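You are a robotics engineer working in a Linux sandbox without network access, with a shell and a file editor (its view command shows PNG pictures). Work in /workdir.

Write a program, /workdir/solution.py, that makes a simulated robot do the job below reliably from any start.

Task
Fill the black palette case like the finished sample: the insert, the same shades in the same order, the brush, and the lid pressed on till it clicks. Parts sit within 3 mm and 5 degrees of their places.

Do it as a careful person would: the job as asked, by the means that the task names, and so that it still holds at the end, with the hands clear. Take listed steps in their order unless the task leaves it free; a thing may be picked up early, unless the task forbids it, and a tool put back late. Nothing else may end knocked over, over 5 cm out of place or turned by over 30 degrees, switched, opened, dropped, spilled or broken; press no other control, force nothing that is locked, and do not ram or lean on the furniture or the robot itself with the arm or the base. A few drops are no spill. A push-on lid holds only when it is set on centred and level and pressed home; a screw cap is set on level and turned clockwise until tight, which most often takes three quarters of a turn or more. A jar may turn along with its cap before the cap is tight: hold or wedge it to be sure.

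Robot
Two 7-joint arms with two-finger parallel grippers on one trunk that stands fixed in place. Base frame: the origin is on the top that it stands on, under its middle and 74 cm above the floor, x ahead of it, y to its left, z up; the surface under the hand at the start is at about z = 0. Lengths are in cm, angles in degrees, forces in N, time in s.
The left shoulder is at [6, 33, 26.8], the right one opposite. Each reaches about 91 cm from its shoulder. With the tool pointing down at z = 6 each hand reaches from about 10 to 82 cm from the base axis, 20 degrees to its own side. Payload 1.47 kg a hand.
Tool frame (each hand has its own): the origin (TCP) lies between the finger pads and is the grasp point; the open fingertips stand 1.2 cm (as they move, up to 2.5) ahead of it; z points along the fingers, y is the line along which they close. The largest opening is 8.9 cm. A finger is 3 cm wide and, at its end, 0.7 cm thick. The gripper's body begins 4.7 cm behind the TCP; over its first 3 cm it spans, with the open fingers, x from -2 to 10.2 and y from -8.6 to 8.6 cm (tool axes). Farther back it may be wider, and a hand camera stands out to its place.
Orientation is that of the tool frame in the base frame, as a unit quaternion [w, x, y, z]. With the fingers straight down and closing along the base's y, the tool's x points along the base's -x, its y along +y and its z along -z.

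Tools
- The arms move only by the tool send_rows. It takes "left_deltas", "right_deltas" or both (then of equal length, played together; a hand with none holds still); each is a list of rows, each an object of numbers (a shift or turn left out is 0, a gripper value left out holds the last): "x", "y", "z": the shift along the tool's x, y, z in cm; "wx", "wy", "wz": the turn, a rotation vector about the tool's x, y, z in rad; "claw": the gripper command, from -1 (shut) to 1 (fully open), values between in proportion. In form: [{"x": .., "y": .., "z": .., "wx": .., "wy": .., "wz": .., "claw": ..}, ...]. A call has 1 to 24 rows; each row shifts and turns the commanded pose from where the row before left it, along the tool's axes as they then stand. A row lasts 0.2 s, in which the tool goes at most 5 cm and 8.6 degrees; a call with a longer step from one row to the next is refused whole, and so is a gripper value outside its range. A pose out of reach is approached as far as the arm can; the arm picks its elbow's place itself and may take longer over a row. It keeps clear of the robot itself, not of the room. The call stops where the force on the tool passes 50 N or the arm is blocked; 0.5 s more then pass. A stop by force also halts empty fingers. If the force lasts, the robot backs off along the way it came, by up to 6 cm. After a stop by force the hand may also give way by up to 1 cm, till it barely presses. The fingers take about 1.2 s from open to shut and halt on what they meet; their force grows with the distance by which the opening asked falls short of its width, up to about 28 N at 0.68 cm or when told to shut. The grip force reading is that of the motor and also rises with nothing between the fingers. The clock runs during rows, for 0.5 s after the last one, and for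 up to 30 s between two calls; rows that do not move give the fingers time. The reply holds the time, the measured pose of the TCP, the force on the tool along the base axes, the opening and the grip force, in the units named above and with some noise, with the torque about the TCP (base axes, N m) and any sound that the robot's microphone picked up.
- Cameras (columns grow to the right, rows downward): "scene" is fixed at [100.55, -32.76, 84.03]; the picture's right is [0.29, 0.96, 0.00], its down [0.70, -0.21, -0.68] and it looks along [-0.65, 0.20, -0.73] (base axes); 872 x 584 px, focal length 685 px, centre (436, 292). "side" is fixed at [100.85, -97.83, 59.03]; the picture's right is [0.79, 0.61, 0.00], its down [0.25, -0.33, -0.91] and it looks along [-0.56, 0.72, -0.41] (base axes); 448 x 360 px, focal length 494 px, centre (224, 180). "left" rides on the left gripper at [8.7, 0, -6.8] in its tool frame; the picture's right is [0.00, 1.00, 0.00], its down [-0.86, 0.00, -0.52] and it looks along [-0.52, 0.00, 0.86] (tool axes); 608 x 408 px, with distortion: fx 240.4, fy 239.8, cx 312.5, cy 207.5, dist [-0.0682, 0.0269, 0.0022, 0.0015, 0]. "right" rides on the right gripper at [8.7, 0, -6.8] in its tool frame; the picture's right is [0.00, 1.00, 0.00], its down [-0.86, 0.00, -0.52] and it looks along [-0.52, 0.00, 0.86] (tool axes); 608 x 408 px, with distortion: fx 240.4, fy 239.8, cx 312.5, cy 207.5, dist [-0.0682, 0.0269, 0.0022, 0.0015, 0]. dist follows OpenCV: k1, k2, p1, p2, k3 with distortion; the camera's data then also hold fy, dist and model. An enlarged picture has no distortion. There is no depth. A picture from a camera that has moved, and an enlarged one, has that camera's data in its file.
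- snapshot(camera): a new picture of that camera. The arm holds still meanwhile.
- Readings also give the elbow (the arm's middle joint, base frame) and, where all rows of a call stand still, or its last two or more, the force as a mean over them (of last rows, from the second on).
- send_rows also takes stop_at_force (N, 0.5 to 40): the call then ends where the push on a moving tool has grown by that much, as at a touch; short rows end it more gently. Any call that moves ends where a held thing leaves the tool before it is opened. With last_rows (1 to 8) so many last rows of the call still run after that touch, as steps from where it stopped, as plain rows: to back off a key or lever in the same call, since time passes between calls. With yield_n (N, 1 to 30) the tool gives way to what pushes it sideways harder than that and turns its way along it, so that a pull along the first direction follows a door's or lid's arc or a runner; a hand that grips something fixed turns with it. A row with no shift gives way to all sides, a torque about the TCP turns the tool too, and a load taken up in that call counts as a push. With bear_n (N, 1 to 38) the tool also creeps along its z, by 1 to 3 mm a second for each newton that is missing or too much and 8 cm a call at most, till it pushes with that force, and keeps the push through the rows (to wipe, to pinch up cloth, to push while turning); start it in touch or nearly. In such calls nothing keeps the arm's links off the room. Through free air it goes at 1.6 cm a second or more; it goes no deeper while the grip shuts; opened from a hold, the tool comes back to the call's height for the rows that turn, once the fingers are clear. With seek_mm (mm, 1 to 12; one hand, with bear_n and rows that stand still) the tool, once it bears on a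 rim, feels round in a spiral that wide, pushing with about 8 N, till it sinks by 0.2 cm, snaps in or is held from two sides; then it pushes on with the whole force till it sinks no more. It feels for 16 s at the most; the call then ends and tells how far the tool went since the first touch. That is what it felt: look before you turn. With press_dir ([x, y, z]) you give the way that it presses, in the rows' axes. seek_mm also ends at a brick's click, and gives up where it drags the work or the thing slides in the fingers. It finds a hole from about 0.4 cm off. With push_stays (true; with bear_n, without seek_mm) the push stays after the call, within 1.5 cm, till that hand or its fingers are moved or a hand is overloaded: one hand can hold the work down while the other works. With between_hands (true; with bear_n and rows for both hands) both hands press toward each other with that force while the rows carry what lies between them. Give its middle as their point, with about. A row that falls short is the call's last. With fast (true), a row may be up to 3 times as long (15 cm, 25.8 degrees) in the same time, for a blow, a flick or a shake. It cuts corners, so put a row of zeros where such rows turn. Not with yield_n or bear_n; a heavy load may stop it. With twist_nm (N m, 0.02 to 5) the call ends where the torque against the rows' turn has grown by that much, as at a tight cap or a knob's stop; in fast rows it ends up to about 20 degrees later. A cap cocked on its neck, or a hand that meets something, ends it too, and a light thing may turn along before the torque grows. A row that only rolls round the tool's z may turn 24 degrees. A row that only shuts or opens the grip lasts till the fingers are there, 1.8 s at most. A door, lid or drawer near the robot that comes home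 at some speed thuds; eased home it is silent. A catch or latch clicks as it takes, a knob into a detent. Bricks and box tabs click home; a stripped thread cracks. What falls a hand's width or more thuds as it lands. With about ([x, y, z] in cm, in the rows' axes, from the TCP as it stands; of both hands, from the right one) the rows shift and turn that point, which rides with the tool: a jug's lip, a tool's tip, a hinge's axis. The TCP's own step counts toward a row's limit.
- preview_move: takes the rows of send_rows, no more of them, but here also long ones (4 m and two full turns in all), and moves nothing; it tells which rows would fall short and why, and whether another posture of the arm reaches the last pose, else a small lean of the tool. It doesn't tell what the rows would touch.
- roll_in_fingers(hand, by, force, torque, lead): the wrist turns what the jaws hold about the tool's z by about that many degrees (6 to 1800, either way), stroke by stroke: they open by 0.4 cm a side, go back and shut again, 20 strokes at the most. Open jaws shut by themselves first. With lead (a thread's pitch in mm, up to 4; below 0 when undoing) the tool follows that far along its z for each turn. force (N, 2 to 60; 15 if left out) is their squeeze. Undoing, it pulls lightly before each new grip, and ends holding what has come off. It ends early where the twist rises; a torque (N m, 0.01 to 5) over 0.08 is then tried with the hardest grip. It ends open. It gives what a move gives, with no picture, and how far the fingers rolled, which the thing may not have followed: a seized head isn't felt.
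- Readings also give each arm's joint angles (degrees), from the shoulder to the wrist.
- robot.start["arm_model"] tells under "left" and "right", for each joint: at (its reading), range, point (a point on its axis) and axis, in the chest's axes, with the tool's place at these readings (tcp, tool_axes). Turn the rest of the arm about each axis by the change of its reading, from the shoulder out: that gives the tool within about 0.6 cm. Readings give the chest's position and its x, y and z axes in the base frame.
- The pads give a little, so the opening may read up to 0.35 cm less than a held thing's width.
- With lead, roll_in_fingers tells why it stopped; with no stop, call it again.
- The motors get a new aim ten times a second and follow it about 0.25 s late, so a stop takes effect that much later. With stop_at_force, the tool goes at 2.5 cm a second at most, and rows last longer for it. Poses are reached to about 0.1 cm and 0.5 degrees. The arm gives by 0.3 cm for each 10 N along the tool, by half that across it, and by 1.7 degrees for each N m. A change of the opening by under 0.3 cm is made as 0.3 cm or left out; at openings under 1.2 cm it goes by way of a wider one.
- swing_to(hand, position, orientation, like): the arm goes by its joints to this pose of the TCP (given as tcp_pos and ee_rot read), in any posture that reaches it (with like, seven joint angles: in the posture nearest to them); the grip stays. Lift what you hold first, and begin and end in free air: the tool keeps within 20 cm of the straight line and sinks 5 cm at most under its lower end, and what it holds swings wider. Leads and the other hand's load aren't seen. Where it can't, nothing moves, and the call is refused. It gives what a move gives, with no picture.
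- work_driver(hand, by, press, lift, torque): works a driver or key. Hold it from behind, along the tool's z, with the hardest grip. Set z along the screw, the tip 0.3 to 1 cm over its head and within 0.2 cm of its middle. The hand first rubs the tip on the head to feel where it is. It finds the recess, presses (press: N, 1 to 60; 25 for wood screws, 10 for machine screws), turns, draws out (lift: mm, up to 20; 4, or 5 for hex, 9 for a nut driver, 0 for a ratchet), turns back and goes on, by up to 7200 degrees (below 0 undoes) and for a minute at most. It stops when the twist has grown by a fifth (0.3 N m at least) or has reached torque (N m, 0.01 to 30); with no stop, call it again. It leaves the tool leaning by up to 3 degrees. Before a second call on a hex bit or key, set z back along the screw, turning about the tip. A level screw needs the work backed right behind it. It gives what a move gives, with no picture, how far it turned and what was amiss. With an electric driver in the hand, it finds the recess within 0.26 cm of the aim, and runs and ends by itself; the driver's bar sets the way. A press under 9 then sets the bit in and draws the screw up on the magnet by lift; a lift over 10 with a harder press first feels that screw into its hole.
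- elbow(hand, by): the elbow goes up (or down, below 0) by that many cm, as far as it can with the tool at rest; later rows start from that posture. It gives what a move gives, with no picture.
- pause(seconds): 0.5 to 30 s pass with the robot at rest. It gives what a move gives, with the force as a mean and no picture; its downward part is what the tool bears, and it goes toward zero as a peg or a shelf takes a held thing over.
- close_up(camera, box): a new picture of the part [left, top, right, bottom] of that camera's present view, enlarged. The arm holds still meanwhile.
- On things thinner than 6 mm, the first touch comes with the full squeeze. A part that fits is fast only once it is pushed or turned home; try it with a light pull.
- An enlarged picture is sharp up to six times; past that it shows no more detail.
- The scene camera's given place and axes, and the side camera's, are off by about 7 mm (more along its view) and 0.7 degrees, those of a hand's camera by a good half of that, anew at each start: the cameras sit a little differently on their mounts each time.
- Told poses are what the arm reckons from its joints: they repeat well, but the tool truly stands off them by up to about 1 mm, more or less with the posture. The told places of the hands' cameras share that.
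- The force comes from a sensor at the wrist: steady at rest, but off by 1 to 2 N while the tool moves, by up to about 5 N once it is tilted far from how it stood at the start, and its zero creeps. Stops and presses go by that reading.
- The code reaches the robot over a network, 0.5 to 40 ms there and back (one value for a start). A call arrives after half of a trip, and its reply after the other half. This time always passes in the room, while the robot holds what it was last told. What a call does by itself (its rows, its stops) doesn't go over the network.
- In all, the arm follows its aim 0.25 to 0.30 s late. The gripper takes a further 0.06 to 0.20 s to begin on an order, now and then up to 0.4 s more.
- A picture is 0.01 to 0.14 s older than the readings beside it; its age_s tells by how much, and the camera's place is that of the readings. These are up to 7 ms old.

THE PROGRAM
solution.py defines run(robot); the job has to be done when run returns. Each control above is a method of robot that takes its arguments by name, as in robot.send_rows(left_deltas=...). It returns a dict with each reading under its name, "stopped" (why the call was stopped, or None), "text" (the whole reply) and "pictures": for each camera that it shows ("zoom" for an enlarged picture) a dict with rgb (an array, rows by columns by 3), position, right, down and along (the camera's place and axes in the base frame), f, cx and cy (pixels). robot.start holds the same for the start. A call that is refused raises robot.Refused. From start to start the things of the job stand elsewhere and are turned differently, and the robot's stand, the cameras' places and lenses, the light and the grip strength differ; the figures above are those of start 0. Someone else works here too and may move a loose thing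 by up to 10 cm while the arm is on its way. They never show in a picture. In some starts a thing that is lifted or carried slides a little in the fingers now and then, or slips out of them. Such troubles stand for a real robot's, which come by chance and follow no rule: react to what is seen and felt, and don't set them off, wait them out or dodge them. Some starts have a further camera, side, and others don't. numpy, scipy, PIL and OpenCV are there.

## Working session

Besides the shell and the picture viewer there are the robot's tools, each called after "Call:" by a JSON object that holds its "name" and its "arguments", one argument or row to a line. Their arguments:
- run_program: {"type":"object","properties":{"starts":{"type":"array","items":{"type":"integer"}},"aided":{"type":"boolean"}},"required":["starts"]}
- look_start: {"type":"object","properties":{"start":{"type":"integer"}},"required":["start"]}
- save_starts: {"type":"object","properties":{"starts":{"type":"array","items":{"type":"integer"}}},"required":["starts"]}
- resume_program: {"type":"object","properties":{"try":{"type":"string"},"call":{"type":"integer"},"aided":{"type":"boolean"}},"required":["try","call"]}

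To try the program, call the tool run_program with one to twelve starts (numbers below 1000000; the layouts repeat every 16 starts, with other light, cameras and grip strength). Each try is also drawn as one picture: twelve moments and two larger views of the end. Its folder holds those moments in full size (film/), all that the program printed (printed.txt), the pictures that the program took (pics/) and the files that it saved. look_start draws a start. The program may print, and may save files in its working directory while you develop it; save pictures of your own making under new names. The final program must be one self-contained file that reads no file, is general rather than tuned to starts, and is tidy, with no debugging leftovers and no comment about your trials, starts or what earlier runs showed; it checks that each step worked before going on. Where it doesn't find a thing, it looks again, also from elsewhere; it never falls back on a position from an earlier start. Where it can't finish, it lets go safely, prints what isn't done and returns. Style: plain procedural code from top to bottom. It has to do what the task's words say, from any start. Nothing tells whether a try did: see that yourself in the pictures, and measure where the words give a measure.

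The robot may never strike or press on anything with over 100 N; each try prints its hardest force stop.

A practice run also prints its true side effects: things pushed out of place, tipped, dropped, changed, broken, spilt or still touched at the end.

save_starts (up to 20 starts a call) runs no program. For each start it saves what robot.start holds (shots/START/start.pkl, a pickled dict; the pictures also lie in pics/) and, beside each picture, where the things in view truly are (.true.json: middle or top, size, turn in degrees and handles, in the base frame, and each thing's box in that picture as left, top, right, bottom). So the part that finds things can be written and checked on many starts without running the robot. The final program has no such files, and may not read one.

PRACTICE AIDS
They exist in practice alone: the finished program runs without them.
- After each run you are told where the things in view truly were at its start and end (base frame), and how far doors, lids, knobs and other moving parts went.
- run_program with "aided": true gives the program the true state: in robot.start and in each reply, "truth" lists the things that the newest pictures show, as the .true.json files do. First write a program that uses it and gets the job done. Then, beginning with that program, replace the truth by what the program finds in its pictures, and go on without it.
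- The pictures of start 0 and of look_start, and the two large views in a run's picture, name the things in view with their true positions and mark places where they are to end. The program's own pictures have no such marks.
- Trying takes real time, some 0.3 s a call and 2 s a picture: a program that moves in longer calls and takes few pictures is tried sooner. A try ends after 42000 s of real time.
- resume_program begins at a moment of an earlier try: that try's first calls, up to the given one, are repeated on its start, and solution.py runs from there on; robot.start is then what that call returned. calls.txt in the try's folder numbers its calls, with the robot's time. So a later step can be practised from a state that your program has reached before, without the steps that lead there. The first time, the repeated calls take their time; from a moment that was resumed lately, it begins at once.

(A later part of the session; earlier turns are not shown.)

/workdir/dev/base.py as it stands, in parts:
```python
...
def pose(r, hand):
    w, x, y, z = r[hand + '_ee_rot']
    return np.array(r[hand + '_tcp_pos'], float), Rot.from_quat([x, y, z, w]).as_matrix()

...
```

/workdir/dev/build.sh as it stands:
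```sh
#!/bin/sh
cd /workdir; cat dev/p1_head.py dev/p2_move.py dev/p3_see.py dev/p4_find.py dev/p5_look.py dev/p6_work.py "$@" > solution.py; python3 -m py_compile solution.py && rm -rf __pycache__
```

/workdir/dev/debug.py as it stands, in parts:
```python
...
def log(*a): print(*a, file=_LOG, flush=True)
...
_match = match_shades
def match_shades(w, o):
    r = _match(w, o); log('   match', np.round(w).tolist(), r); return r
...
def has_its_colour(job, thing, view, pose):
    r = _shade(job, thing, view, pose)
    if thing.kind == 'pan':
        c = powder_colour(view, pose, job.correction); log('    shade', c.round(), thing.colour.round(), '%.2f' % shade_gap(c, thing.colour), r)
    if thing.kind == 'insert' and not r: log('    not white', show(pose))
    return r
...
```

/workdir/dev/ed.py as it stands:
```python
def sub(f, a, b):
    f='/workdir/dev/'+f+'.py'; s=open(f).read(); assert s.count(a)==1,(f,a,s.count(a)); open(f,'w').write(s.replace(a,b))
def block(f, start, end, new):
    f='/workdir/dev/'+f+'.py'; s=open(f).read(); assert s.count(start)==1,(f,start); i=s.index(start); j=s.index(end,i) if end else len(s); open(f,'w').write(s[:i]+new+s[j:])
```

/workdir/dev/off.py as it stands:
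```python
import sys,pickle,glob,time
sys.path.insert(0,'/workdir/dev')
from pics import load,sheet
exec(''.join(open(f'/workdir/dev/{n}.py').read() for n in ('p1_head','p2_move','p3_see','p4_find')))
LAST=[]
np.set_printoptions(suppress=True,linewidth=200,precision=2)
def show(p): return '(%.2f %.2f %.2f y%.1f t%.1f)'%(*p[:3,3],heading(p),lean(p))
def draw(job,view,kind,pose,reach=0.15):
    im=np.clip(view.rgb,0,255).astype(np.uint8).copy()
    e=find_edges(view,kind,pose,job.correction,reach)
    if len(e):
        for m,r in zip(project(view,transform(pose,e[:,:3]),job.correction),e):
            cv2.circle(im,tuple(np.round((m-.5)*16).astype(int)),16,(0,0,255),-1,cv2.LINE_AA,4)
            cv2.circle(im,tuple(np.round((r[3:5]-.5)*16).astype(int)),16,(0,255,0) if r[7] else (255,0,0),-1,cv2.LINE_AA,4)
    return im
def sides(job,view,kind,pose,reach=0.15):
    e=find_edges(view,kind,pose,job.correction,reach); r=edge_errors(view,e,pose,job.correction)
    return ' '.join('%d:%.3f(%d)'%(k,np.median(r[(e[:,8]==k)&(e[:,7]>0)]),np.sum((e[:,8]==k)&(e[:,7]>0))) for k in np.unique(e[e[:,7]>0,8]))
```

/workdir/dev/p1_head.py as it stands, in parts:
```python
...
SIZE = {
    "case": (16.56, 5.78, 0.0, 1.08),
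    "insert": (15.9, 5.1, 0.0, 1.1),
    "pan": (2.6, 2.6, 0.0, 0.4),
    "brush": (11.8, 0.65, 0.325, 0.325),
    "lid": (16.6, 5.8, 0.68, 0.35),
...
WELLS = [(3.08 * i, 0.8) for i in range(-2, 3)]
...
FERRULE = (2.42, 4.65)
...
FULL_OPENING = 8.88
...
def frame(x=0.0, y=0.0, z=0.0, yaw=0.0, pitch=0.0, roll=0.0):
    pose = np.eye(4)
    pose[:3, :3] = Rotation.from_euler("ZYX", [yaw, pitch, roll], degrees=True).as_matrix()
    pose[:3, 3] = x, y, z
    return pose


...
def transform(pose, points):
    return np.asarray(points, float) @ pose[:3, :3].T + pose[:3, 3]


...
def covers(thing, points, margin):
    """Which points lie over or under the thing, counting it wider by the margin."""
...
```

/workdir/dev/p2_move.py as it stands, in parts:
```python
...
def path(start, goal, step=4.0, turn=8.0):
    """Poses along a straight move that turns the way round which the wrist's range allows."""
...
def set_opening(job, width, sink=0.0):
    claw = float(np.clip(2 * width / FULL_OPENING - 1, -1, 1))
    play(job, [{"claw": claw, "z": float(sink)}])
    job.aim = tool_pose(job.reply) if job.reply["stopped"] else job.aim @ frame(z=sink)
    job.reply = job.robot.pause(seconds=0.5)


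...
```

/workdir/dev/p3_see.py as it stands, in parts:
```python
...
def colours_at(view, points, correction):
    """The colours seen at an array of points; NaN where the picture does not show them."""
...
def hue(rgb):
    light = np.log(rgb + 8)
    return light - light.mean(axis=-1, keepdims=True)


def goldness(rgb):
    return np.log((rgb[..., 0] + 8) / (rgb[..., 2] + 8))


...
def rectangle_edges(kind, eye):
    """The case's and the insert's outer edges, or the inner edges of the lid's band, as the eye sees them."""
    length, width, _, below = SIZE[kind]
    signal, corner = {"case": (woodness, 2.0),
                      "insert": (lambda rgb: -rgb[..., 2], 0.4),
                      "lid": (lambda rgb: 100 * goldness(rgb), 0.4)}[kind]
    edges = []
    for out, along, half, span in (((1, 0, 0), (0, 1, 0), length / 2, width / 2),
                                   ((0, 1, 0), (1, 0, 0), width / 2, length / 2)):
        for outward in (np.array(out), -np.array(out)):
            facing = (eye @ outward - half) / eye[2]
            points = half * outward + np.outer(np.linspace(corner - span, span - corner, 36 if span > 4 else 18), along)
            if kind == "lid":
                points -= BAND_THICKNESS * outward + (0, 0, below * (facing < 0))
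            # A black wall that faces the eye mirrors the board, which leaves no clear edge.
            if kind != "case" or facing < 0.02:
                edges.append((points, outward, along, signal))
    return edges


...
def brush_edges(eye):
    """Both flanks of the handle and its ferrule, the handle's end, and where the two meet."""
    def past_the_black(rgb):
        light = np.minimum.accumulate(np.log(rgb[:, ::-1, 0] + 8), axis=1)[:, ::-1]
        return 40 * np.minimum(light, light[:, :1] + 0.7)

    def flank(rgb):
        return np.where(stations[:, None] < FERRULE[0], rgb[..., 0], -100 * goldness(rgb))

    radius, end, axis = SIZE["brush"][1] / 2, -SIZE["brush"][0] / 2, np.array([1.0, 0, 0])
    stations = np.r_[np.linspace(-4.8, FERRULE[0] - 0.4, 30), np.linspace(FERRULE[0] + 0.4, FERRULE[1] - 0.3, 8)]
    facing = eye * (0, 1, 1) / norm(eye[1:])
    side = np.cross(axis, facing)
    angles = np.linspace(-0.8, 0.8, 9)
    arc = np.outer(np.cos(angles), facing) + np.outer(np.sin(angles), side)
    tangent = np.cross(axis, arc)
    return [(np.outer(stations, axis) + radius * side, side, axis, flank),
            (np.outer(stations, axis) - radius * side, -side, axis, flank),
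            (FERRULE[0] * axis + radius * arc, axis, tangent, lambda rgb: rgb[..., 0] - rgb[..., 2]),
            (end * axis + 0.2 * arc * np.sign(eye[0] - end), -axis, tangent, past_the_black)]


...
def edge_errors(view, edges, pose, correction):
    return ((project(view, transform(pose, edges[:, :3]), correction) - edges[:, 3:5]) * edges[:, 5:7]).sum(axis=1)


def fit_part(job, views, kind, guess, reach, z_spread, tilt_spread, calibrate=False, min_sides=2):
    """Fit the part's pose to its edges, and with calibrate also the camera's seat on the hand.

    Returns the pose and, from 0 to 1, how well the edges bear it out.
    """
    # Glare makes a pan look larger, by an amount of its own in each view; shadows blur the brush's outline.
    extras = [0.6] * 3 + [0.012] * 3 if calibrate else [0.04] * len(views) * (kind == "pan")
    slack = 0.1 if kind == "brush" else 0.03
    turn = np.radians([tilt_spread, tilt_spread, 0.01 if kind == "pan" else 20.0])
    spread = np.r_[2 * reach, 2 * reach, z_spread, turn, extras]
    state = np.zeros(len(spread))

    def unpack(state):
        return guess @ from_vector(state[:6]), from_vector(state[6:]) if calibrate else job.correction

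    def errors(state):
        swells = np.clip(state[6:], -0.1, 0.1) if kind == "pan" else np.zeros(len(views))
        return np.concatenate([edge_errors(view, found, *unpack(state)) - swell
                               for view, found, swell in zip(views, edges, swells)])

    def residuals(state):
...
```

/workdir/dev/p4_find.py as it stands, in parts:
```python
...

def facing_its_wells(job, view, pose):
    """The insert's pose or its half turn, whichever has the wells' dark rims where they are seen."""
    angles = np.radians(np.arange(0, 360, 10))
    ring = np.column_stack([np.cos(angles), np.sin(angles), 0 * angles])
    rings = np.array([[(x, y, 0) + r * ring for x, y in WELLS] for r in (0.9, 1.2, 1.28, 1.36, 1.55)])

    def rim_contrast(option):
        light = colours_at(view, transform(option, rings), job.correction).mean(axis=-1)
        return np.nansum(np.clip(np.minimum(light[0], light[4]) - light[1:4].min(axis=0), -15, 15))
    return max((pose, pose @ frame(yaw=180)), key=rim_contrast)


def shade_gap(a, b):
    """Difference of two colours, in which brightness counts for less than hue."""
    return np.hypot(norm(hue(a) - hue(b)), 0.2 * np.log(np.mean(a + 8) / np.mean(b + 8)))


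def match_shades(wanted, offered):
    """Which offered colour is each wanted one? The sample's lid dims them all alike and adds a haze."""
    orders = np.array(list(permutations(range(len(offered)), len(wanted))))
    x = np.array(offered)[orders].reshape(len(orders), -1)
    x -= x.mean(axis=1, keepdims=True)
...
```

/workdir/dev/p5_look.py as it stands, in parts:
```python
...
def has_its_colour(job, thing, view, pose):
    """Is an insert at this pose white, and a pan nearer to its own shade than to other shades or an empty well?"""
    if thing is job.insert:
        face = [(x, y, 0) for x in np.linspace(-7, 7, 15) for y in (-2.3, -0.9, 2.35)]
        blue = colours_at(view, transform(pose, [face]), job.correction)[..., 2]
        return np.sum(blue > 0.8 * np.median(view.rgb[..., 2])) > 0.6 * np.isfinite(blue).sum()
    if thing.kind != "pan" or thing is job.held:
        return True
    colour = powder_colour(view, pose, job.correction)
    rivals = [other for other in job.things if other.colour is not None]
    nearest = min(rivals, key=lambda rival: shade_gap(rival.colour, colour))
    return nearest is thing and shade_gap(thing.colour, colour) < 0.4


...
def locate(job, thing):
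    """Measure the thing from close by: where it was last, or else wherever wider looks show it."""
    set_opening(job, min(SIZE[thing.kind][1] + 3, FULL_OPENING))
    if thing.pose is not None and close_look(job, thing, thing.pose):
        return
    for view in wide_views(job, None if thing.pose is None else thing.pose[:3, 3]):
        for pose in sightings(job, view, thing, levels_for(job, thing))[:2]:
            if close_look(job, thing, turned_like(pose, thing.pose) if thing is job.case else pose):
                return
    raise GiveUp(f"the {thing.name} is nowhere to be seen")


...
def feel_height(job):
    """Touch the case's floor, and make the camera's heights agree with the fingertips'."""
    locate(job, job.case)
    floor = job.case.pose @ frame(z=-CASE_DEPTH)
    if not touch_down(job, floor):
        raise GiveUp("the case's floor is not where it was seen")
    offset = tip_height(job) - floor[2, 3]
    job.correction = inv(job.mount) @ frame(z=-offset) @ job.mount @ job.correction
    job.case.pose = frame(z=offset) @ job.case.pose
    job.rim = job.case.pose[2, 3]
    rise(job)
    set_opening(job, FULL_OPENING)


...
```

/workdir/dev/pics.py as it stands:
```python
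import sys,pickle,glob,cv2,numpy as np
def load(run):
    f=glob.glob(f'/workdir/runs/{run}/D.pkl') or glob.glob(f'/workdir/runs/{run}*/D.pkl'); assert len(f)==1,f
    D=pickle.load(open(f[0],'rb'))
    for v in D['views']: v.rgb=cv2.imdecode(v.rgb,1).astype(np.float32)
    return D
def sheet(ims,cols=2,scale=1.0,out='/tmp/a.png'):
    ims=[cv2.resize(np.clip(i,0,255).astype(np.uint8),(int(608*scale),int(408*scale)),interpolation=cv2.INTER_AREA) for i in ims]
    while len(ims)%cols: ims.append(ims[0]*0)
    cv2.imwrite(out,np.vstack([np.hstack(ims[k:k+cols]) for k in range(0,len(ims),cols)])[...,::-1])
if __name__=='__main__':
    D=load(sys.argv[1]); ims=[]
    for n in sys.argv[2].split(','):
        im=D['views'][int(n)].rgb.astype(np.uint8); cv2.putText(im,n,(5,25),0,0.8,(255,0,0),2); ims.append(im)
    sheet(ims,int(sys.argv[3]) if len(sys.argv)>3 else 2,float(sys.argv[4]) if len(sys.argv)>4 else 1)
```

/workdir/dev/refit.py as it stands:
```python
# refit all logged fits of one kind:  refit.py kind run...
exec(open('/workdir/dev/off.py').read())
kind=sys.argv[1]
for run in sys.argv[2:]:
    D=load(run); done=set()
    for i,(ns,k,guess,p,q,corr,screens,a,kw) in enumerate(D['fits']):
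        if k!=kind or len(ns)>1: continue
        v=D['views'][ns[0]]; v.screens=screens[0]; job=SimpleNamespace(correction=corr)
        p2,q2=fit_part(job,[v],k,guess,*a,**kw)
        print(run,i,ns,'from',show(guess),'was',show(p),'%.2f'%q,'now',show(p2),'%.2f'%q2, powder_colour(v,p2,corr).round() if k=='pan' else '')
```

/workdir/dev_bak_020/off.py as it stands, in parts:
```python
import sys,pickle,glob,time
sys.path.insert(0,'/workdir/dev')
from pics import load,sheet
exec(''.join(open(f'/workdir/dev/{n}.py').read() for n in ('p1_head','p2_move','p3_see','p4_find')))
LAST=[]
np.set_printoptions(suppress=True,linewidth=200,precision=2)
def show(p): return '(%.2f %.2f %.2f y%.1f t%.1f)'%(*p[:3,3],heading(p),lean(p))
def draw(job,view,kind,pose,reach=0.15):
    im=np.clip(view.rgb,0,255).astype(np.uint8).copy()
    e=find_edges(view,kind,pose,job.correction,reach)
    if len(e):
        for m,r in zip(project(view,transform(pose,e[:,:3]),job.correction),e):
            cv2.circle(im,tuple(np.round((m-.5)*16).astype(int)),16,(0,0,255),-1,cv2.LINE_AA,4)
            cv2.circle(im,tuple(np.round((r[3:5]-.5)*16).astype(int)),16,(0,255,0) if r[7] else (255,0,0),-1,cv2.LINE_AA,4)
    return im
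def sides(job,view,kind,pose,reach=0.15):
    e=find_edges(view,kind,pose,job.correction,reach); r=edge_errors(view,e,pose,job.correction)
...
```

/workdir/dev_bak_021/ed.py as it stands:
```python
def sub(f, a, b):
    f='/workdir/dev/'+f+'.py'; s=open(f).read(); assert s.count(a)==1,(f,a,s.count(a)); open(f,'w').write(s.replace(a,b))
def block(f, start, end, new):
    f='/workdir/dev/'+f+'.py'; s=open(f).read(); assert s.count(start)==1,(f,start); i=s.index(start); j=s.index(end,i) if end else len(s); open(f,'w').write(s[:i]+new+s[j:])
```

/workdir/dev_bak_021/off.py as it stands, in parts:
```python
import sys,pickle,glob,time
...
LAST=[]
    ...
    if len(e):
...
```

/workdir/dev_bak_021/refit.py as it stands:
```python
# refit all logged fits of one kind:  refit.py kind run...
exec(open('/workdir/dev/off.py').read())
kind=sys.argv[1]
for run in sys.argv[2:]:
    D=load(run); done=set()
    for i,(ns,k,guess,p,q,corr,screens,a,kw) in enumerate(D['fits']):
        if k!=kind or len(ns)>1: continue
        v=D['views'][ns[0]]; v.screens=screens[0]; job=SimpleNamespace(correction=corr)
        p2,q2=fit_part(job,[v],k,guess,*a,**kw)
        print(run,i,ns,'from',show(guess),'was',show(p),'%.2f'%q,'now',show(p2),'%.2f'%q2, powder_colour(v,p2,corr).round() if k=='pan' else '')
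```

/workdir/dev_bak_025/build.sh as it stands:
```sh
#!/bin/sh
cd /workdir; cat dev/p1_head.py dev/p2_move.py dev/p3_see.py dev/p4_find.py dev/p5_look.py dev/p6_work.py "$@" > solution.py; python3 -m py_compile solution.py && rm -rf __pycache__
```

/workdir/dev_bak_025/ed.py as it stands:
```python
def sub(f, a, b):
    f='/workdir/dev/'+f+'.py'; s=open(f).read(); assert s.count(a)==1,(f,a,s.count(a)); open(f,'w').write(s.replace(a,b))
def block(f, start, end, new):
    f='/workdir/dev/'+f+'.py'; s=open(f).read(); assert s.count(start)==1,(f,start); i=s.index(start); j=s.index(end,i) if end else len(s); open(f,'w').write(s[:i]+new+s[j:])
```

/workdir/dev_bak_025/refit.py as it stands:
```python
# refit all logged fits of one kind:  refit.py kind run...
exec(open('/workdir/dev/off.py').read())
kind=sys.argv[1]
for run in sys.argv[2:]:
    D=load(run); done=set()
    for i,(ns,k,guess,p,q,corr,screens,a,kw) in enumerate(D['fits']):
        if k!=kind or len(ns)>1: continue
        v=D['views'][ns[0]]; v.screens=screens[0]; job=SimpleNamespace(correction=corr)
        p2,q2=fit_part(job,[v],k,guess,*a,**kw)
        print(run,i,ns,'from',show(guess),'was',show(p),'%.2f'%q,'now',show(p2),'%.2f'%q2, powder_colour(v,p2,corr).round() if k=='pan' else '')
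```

```bash
cd /workdir; cat > /tmp/e.py <<'E'
exec(open('/workdir/dev/ed.py').read())
block('p4_find','def facing_its_wells','def match_shades','''def facing_its_wells(job, view, pose):
    """The insert's pose or its half turn, whichever has the wells' rims where they are seen."""
    angles = np.radians(np.arange(0, 360, 10))
    ring = np.column_stack([np.cos(angles), np.sin(angles), 0 * angles])
    rings = np.array([[(x, y, 0) + r * ring for x, y in WELLS] for r in np.linspace(1.1, 1.5, 9)])

    def rim_contrast(option):
        steps = np.ptp(colours_at(view, transform(option, rings), job.correction).mean(axis=-1), axis=0)
        return np.nansum(np.minimum(steps, 25)) / max(np.isfinite(steps).sum(), 1)
    return max((pose, pose @ frame(yaw=180)), key=rim_contrast)


def shade_gap(known, seen):
    """How unlike a known colour the seen one is, allowing for shadow and for overexposure."""
    gains = np.geomspace(0.3, 2.0, 60)
    lit = np.minimum(np.outer(gains, known), 254)
    dimming = np.log(np.mean(lit + 8, axis=1) / np.mean(seen + 8))
    return norm([norm(hue(lit) - hue(seen), axis=1), dimming, 0.2 * np.log(gains)], axis=0).min()


''')
sub('p5_look','''    rivals = [other for other in job.things if other.colour is not None]
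''','''    rivals = [other for other in job.things if other.kind == "pan"]
    if covers(job.insert, pose[:3, 3], 0):
        rivals.append(job.insert)
''')
sub('p5_look','set_opening(job, min(SIZE[thing.kind][1] + 3, FULL_OPENING))','set_opening(job, FULL_OPENING)')
sub('p3_see','100 * goldness(rgb), 0.4)','160 * goldness(rgb), 0.4)')
sub('p3_see','''(np.outer(stations, axis) + radius * side, side, axis, flank),
            (np.outer(stations, axis) - radius * side, -side, axis, flank),''','''(np.outer(stations, axis) + radius * side, side, np.cross(facing, side), flank),
            (np.outer(stations, axis) - radius * side, -side, np.cross(side, facing), flank),''')
sub('p3_see','''    # Glare makes a pan look larger, by an amount of its own in each view; shadows blur the brush's outline.
    extras = [0.6] * 3 + [0.012] * 3 if calibrate else [0.04] * len(views) * (kind == "pan")
''','''    # Glare makes a pan look larger, and shadow the brush's black handle, by a swell of its own in each view.
    swell_limit = {"pan": 0.1, "brush": 0.25}.get(kind, 0.0)
    extras = [0.6] * 3 + [0.012] * 3 if calibrate else [0.4 * swell_limit] * len(views) * (swell_limit > 0)
''')
sub('p3_see','''        swells = np.clip(state[6:], -0.1, 0.1) if kind == "pan" else np.zeros(len(views))
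        return np.concatenate([edge_errors(view, found, *unpack(state)) - swell
                               for view, found, swell in zip(views, edges, swells)])
''','''        swells = np.clip(state[6:], -swell_limit, swell_limit) if swell_limit else np.zeros(len(views))
        return np.concatenate([edge_errors(view, found, *unpack(state)) - swell * (found[:, 0] < FERRULE[0] - 0.1)
                               for view, found, swell in zip(views, edges, swells)])
''')
sub('debug','shade_gap(c, thing.colour)','shade_gap(thing.colour, c)')
E
python3 /tmp/e.py; python3 dev/refit.py brush 025_start7 025_start4 025_start3 021_start0 021_start1| cut -c1-170; python3 dev/refit.py lid 025_start7 025_start4 | cut -c1-170
```

```text
025_start7 73 [75] from (30.46 6.31 2.11 y135.0 t0.0) was (30.50 6.16 1.85 y130.6 t0.3) 0.45 now (30.58 6.35 2.11 y133.3 t0.3) 0.79 
025_start7 74 [75] from (31.11 6.36 1.31 y138.0 t0.0) was (30.80 6.37 1.76 y135.3 t0.3) 0.94 now (30.89 6.34 1.55 y135.3 t0.4) 0.91 
025_start7 75 [75] from (30.06 7.18 2.11 y135.0 t0.0) was (30.01 7.08 2.12 y135.1 t0.0) 0.32 now (30.00 7.07 2.17 y135.1 t0.1) 0.32 
025_start7 77 [77] from (38.78 -15.11 3.85 y135.1 t0.1) was (38.69 -15.15 3.85 y134.9 t0.1) 1.00 now (38.69 -15.15 3.85 y134.8 t0.1) 1.00 
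025_start7 79 [79] from (38.06 -15.82 5.75 y135.4 t0.1) was (38.11 -15.82 5.75 y136.1 t0.1) 0.05 now (38.10 -15.82 5.75 y136.0 t0.1) 0.05 
025_start7 80 [79] from (39.63 -14.22 5.75 y135.4 t0.1) was (39.67 -14.23 5.75 y134.7 t0.1) 0.09 now (39.73 -14.18 5.75 y134.0 t0.1) 0.11 
025_start7 81 [80] from (38.81 -15.02 2.26 y135.3 t0.0) was (39.05 -15.07 3.19 y135.1 t0.8) 0.31 now (38.92 -14.97 2.61 y135.0 t0.4) 0.70 
025_start7 82 [80] from (37.73 -11.82 2.11 y129.0 t0.0) was (37.57 -11.78 2.19 y132.7 t0.0) 0.14 now (37.62 -11.85 2.20 y135.1 t0.4) 0.20 
025_start7 83 [80] from (35.77 -9.97 1.31 y129.0 t0.0) was (35.60 -9.95 2.06 y136.5 t1.4) 0.30 now (35.45 -10.14 1.01 y135.2 t0.6) 0.22 
025_start7 84 [80] from (38.78 -14.97 2.11 y138.0 t0.0) was (39.09 -14.99 2.95 y135.3 t0.7) 0.33 now (38.88 -14.98 2.45 y135.1 t0.5) 0.70 
025_start7 85 [81] from (38.81 -15.02 2.26 y135.3 t0.0) was (38.80 -15.02 2.52 y134.9 t0.1) 0.59 now (38.85 -14.95 2.53 y136.1 t0.1) 1.00 
025_start7 86 [81] from (38.81 -14.90 2.11 y135.0 t0.0) was (38.83 -15.03 2.43 y134.9 t0.0) 0.59 now (38.92 -14.98 2.38 y136.2 t0.0) 1.00 
025_start7 87 [81] from (31.01 -13.76 1.31 y138.0 t0.0) was (31.06 -13.73 1.22 y135.1 t0.0) 0.17 now (31.21 -13.73 0.96 y135.3 t0.2) 0.33 
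025_start7 88 [81] from (32.36 -14.90 2.11 y141.0 t0.0) was (32.70 -15.12 1.88 y139.0 t0.0) 0.31 now (32.55 -14.90 1.69 y135.2 t0.4) 0.25 
025_start7 89 [83] from (39.02 -15.09 2.11 y135.0 t0.0) was (38.96 -14.87 2.94 y135.3 t0.8) 0.31 now (38.74 -14.85 2.48 y135.2 t0.6) 0.85 
025_start7 90 [83] from (37.51 -11.66 1.31 y129.0 t0.0) was (37.35 -11.63 1.46 y132.9 t0.1) 0.16 now (37.36 -11.71 1.35 y134.7 t0.3) 0.19 
025_start7 91 [83] from (35.56 -9.71 1.31 y129.0 t0.0) was (35.27 -9.80 1.06 y131.7 t0.4) 0.15 now (35.21 -9.91 1.02 y135.1 t0.6) 0.31 
025_start7 92 [83] from (44.12 -19.07 2.11 y-30.0 t0.0) was (44.01 -19.04 2.33 y-32.0 t0.2) 0.12 now (44.01 -19.04 2.23 y-33.5 t0.1) 0.14 
025_start7 93 [84] from (39.02 -15.09 2.11 y135.0 t0.0) was (38.85 -15.03 2.40 y134.8 t0.1) 0.58 now (38.95 -14.98 2.32 y136.2 t0.1) 1.00 
025_start7 94 [84] from (38.79 -14.90 2.11 y138.0 t0.0) was (38.82 -15.02 2.47 y134.9 t0.0) 0.58 now (38.92 -14.96 2.39 y136.2 t0.0) 1.00 
025_start7 95 [84] from (31.14 -13.70 2.11 y138.0 t0.0) was (31.18 -13.67 2.05 y135.1 t0.0) 0.17 now (31.35 -13.70 1.70 y135.3 t0.1) 0.33 
025_start7 96 [84] from (36.09 -10.85 2.11 y120.0 t0.0) was (35.96 -10.60 1.78 y121.1 t0.6) 0.32 now (35.93 -10.60 1.90 y120.9 t0.6) 0.23 
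025_start7 97 [85] from (42.75 -16.69 1.31 y-39.0 t0.0) was (42.75 -17.29 1.61 y-34.6 t0.1) 0.51 now (42.76 -17.15 1.53 y-40.7 t0.2) 0.65 
025_start7 98 [85] from (35.02 -22.92 1.31 y-48.0 t0.0) was (35.21 -22.69 1.12 y-44.8 t0.2) 0.13 now (35.34 -22.40 1.74 y-45.8 t0.1) 0.29 
025_start7 99 [85] from (42.11 -23.37 2.11 y-135.0 t0.0) was (42.15 -23.23 2.15 y-134.8 t0.1) 0.62 now (42.14 -23.23 2.12 y-134.8 t0.2) 0.62 
025_start7 100 [85] from (41.96 -16.32 2.11 y132.0 t0.0) was (41.55 -15.94 2.25 y135.3 t0.3) 0.77 now (41.43 -16.10 1.96 y135.2 t0.3) 0.89 
025_start7 102 [87] from (42.75 -16.69 1.31 y-39.0 t0.0) was (42.80 -16.85 1.01 y-39.8 t0.3) 0.14 now (42.76 -16.76 1.11 y-45.1 t0.1) 0.22 
025_start7 103 [87] from (39.64 -15.53 1.31 y135.0 t0.0) was (38.90 -15.07 2.33 y134.9 t0.3) 0.93 now (39.40 -15.32 1.58 y135.3 t1.4) 0.78 
025_start7 104 [87] from (37.99 -14.03 1.31 y132.0 t0.0) was (38.00 -14.18 2.20 y135.2 t0.7) 0.22 now (38.12 -14.07 1.72 y135.1 t0.4) 0.33 
025_start7 105 [87] from (38.14 -20.78 1.31 y-48.0 t0.0) was (38.18 -20.91 0.95 y-48.5 t0.1) 0.14 now (38.26 -20.91 0.84 y-44.7 t0.9) 0.33 
025_start4 73 [75] from (30.68 6.48 2.08 y135.0 t0.0) was (30.75 6.52 2.14 y135.2 t0.1) 0.96 now (30.69 6.42 2.08 y133.2 t0.2) 0.70 
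025_start4 75 [77] from (39.01 -15.02 4.01 y135.0 t0.0) was (39.05 -14.99 4.01 y135.1 t0.2) 1.00 now (39.06 -14.98 4.01 y135.2 t0.2) 1.00 
025_start4 77 [79] from (38.28 -15.75 5.71 y134.8 t0.3) was (38.35 -15.72 5.71 y136.0 t0.3) 0.06 now (38.35 -15.71 5.71 y136.1 t0.3) 0.06 
025_start4 78 [79] from (39.86 -14.18 5.69 y134.8 t0.3) was (39.91 -14.19 5.69 y134.5 t0.3) 0.08 now (39.96 -14.14 5.69 y133.9 t0.3) 0.11 
025_start4 79 [80] from (39.06 -14.98 2.23 y135.0 t0.0) was (39.27 -15.05 2.70 y134.1 t1.7) 0.94 now (39.16 -14.97 2.49 y134.8 t0.7) 0.93 
025_start3 73 [75] from (30.81 6.61 2.09 y135.0 t0.0) was (30.76 6.57 2.18 y135.3 t0.1) 1.00 now (30.76 6.57 2.18 y135.3 t0.1) 1.00 
025_start3 75 [77] from (39.08 -14.84 3.93 y135.3 t0.2) was (39.19 -14.83 3.93 y135.6 t0.0) 0.87 now (39.19 -14.84 3.93 y135.4 t0.0) 0.87 
025_start3 77 [79] from (38.25 -15.67 5.60 y135.2 t0.5) was (38.14 -15.83 5.60 y136.5 t0.5) 0.05 now (38.13 -15.84 5.60 y136.4 t0.5) 0.05 
025_start3 78 [79] from (39.80 -14.12 5.63 y135.2 t0.5) was (39.73 -14.25 5.63 y133.5 t0.5) 0.10 now (39.77 -14.22 5.63 y134.1 t0.5) 0.11 
025_start3 79 [80] from (39.06 -14.90 2.24 y135.1 t0.0) was (38.92 -14.75 2.36 y135.6 t2.0) 0.88 now (38.74 -14.73 2.19 y135.2 t1.7) 1.00 
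025_start3 80 [80] from (38.69 -14.77 2.09 y135.0 t0.0) was (38.86 -14.81 2.37 y134.1 t2.0) 0.80 now (38.72 -14.72 2.15 y135.1 t1.2) 1.00 
025_start3 81 [80] from (37.63 -11.56 1.29 y129.0 t0.0) was (37.38 -11.57 1.37 y130.7 t0.5) 0.12 now (37.39 -11.55 1.35 y130.5 t0.4) 0.12 
025_start3 82 [80] from (38.69 -12.52 2.09 y129.0 t0.0) was (38.43 -12.52 2.17 y130.8 t0.5) 0.14 now (38.46 -12.54 2.07 y132.6 t0.1) 0.15 
021_start0 61 [69] from (30.33 6.74 2.10 y138.0 t0.0) was (30.61 6.55 2.10 y135.3 t0.4) 0.99 now (30.58 6.56 2.16 y135.3 t0.6) 0.99 
021_start0 63 [71] from (38.74 -14.79 3.90 y135.3 t0.2) was (38.72 -14.86 3.91 y135.0 t0.4) 1.00 now (38.71 -14.85 3.91 y135.0 t0.5) 1.00 
021_start0 65 [73] from (38.75 -14.88 2.25 y135.2 t0.0) was (38.73 -14.73 2.37 y134.5 t2.5) 0.93 now (38.62 -14.63 2.15 y135.2 t1.6) 1.00 
021_start1 61 [69] from (34.31 2.88 2.05 y138.0 t0.0) was (34.32 3.03 2.03 y135.1 t0.0) 0.99 now (34.29 3.04 2.09 y135.1 t0.2) 0.99 
021_start1 63 [71] from (42.52 -18.40 3.86 y135.0 t0.2) was (42.59 -18.34 3.85 y135.3 t0.4) 1.00 now (42.59 -18.34 3.85 y135.3 t0.4) 1.00 
021_start1 65 [73] from (42.41 -18.48 2.20 y135.0 t0.0) was (42.46 -18.37 2.35 y134.3 t2.3) 0.85 now (42.35 -18.29 2.15 y135.2 t1.4) 1.00 
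025_start7 109 [91] from (18.17 -5.89 1.26 y136.0 t0.0) was (18.22 -5.86 1.46 y135.2 t1.7) 0.55 now (18.20 -5.87 1.45 y135.1 t0.8) 0.97 
025_start7 110 [91] from (18.13 -5.82 1.26 y134.0 t0.0) was (18.22 -5.86 1.46 y135.2 t1.7) 0.55 now (18.20 -5.87 1.45 y135.1 t0.8) 0.97 
025_start7 111 [91] from (17.14 -5.08 2.41 y134.0 t0.0) was (18.22 -5.86 1.46 y135.2 t1.7) 0.55 now (18.20 -5.87 1.45 y135.1 t0.8) 0.97 
025_start7 112 [91] from (19.63 -7.32 1.26 y136.0 t0.0) was (19.69 -7.30 1.28 y135.5 t1.5) 0.16 now (19.69 -7.33 1.34 y135.3 t1.0) 0.20 
025_start7 113 [92] from (18.17 -5.89 1.26 y136.0 t0.0) was (18.21 -5.91 1.56 y135.0 t0.5) 0.57 now (18.17 -5.90 1.55 y135.2 t1.1) 0.80 
025_start7 114 [92] from (18.20 -5.94 1.26 y134.0 t0.0) was (18.21 -5.91 1.56 y135.0 t0.5) 0.57 now (18.17 -5.90 1.55 y135.2 t1.1) 0.80 
025_start7 115 [92] from (16.85 -4.44 1.26 y134.0 t0.0) was (16.73 -4.49 1.41 y135.4 t1.0) 0.18 now (16.79 -4.53 1.44 y135.3 t0.7) 0.25 
025_start7 116 [92] from (20.30 -8.04 1.26 y134.0 t0.0) was (20.27 -7.99 1.50 y135.3 t0.8) 0.26 now (20.32 -8.03 1.50 y135.3 t0.8) 0.33 
025_start7 117 [94] from (18.10 -5.90 1.26 y134.0 t0.0) was (18.22 -5.86 1.47 y135.2 t2.0) 0.60 now (18.20 -5.87 1.45 y135.1 t0.5) 0.89 
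025_start7 118 [94] from (18.14 -5.93 1.26 y136.0 t0.0) was (18.22 -5.86 1.47 y135.3 t2.0) 0.60 now (18.20 -5.87 1.45 y135.1 t0.5) 0.89 
025_start7 119 [94] from (17.17 -5.15 2.41 y134.0 t0.0) was (18.22 -5.85 1.47 y135.3 t2.0) 0.60 now (18.20 -5.87 1.45 y135.1 t0.6) 0.89 
025_start7 120 [94] from (19.64 -7.28 1.26 y136.0 t0.0) was (19.66 -7.31 1.35 y135.3 t0.9) 0.17 now (19.67 -7.31 1.35 y135.3 t0.9) 0.19 
025_start7 122 [96] from (42.86 -9.53 4.01 y-45.0 t0.6) was (42.80 -9.72 3.98 y-45.1 t0.6) 0.98 now (42.80 -9.72 3.98 y-45.1 t0.6) 1.00 
025_start7 124 [98] from (38.52 -15.27 5.67 y-45.1 t0.2) was (38.72 -15.17 5.67 y-45.1 t0.2) 0.08 now (38.72 -15.17 5.67 y-45.1 t0.2) 0.08 
025_start7 125 [98] from (36.93 -16.87 5.68 y-45.1 t0.2) was (37.27 -16.62 5.68 y-45.0 t0.3) 0.18 now (37.27 -16.62 5.68 y-45.0 t0.3) 0.19 
025_start7 126 [99] from (37.69 -16.08 2.36 y135.1 t0.0) was (37.69 -16.05 2.71 y135.2 t1.3) 0.80 now (37.69 -16.05 2.71 y135.2 t1.2) 0.82 
025_start7 127 [99] from (37.47 -16.58 1.26 y140.0 t0.0) was (37.70 -16.04 2.63 y135.2 t0.6) 0.72 now (37.69 -16.05 2.68 y135.2 t0.8) 0.77 
025_start4 83 [84] from (15.65 -11.32 1.23 y90.0 t0.0) was (15.58 -11.24 1.42 y89.1 t0.2) 0.89 now (15.59 -11.24 1.42 y89.1 t0.2) 0.96 
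025_start4 84 [84] from (15.51 -11.24 1.23 y90.0 t0.0) was (15.58 -11.24 1.42 y89.1 t0.2) 0.89 now (15.59 -11.24 1.42 y89.1 t0.2) 0.96 
025_start4 85 [84] from (15.36 -9.93 2.38 y88.0 t0.0) was (15.58 -11.24 1.43 y89.1 t0.2) 0.89 now (15.59 -11.24 1.42 y89.1 t0.2) 0.96 
025_start4 86 [84] from (15.51 -13.64 1.23 y90.0 t0.0) was (15.54 -13.70 1.39 y89.1 t0.3) 0.17 now (15.54 -13.71 1.39 y89.1 t0.3) 0.18 
025_start4 88 [86] from (43.10 -9.69 3.99 y-44.9 t0.5) was (43.13 -9.77 3.95 y-44.8 t0.8) 1.00 now (43.13 -9.77 3.95 y-44.8 t0.8) 1.00 
025_start4 90 [88] from (38.67 -15.27 5.68 y-45.2 t0.2) was (38.44 -15.64 5.68 y-44.9 t0.1) 0.16 now (38.43 -15.64 5.68 y-44.8 t0.1) 0.18 
025_start4 91 [88] from (37.07 -16.86 5.68 y-45.2 t0.2) was (37.42 -16.67 5.68 y-44.8 t0.5) 0.19 now (37.42 -16.67 5.68 y-44.8 t0.5) 0.19 
025_start4 92 [89] from (37.92 -16.06 2.33 y135.0 t0.0) was (37.88 -16.07 2.61 y135.4 t0.7) 0.70 now (37.88 -16.07 2.61 y135.4 t0.7) 0.72 
025_start4 93 [89] from (37.89 -16.07 2.38 y136.0 t0.0) was (37.88 -16.07 2.61 y135.4 t0.7) 0.70 now (37.88 -16.07 2.61 y135.4 t0.7) 0.72 
```

```bash
cd /workdir; cat > /tmp/t.py <<'E'
exec(open('/workdir/dev/off.py').read())
import os
for run in sorted(os.path.basename(os.path.dirname(p)) for p in glob.glob('/workdir/runs/02[015]*/D.pkl')):
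    D=load(run); out=[]; seen=set()
    for i,f in enumerate(D['fits']):
        ns,k,guess,p,q,corr,screens=f[:7]
        if k!='brush' or q<0.55: continue
        v=D['views'][ns[-1]]; v.screens=screens[-1]
        pts=[(x,y,0.15) for x in np.linspace(FERRULE[0]+.3,FERRULE[1]-.3,8) for y in (-.2,-.1,0,.1,.2)]
        g=goldness(colours_at(v,transform(p,[pts]),corr))[0]; n=np.isfinite(g).sum()
        out.append('%d:q%.2f n%d g%.2f'%(i,q,n,np.nanmedian(g) if n else -1))
    print(run,' | '.join(out[:13]))
E
python3 /tmp/t.py
```

```text
020_start0 42:q0.69 n40 g0.73 | 43:q1.00 n40 g0.78 | 45:q0.95 n40 g0.63 | 46:q0.61 n40 g0.70 | 47:q0.78 n40 g0.70 | 48:q0.85 n40 g0.72 | 49:q0.99 n40 g0.70 | 50:q0.92 n40 g0.70
020_start1 42:q0.64 n40 g0.56 | 43:q0.87 n40 g0.71 | 45:q0.97 n40 g0.60
021_start0 61:q0.99 n40 g0.67 | 62:q1.00 n40 g0.68 | 63:q1.00 n40 g0.78 | 65:q0.93 n40 g0.69 | 66:q0.90 n40 g0.70
021_start1 61:q0.99 n40 g0.67 | 62:q1.00 n40 g0.58 | 63:q1.00 n40 g0.70 | 65:q0.85 n40 g0.67 | 66:q0.86 n31 g0.68
025_start2 78:q0.97 n40 g0.65 | 79:q0.99 n40 g0.61 | 80:q1.00 n40 g0.76 | 84:q0.96 n40 g0.75 | 85:q0.95 n40 g0.74 | 86:q1.00 n40 g0.76 | 90:q0.97 n40 g0.78 | 91:q0.96 n40 g0.73 | 92:q1.00 n40 g0.76 | 96:q0.99 n40 g0.76 | 97:q0.98 n40 g0.75 | 98:q1.00 n40 g0.77 | 102:q0.97 n40 g0.76
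025_start3 73:q1.00 n40 g0.66 | 74:q1.00 n40 g0.64 | 75:q0.87 n40 g0.65 | 79:q0.88 n40 g0.63 | 80:q0.80 n40 g0.63 | 83:q0.88 n10 g0.71
025_start4 73:q0.96 n40 g0.66 | 74:q1.00 n40 g0.65 | 75:q1.00 n40 g0.75 | 79:q0.94 n34 g0.67 | 80:q0.66 n40 g0.70
025_start5 111:q0.99 n40 g0.72 | 112:q0.99 n40 g0.67 | 113:q1.00 n40 g0.78 | 117:q0.86 n40 g0.79 | 118:q0.71 n40 g0.78 | 120:q0.75 n20 g0.43 | 121:q0.92 n40 g0.77 | 122:q1.00 n40 g0.78 | 126:q0.95 n40 g0.79 | 127:q0.92 n40 g0.79 | 128:q1.00 n40 g0.79 | 132:q0.98 n40 g0.79 | 133:q0.96 n40 g0.77
025_start6 76:q1.00 n40 g0.60 | 77:q1.00 n40 g0.66 | 78:q1.00 n40 g0.74 | 82:q0.91 n40 g0.76 | 83:q0.98 n40 g0.74 | 84:q1.00 n40 g0.74 | 88:q0.93 n40 g0.76 | 89:q0.97 n40 g0.74 | 90:q1.00 n40 g0.74 | 94:q0.91 n40 g0.77 | 95:q0.97 n40 g0.72 | 96:q1.00 n40 g0.74 | 100:q0.91 n40 g0.78
025_start7 74:q0.94 n40 g0.61 | 76:q1.00 n40 g0.67 | 77:q1.00 n40 g0.67 | 85:q0.59 n40 g0.63 | 86:q0.59 n40 g0.63 | 93:q0.58 n40 g0.66 | 94:q0.58 n40 g0.66 | 99:q0.62 n24 g0.25 | 100:q0.77 n4 g0.25 | 103:q0.93 n20 g0.67 | 106:q0.89 n40 g0.58
```

```bash
cd /workdir; cat > /tmp/e.py <<'E'
exec(open('/workdir/dev/ed.py').read())
sub('p3_see','''    # Glare makes a pan look larger, and shadow the brush's black handle, by a swell of its own in each view.
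    swell_limit = {"pan": 0.1, "brush": 0.25}.get(kind, 0.0)
''','''    # Glare makes a pan look larger, and the dark slot the brush's handle, by a swell of its own in each view.
    over_slot = kind == "brush" and covers(job.insert, guess[:3, 3], 0)
    swell_limit = 0.1 if kind == "pan" else 0.25 * over_slot
''')
sub('p5_look','''    """Is an insert at this pose white, and a pan nearer to its own shade than to other shades or an empty well?"""
''','''    """Is the insert white, the brush's ferrule golden, a pan nearer to its shade than to others or an empty well?"""
    if thing is job.brush:
        ferrule = list(product(np.linspace(*FERRULE, 10), np.linspace(-0.3, 0.3, 5), [0.15]))
        return np.sum(goldness(colours_at(view, transform(pose, [ferrule]), job.correction)) > 0.45) > 8
''')
E
python3 /tmp/e.py; dev/build.sh dev/debug.py
```

```text
(no output)
```

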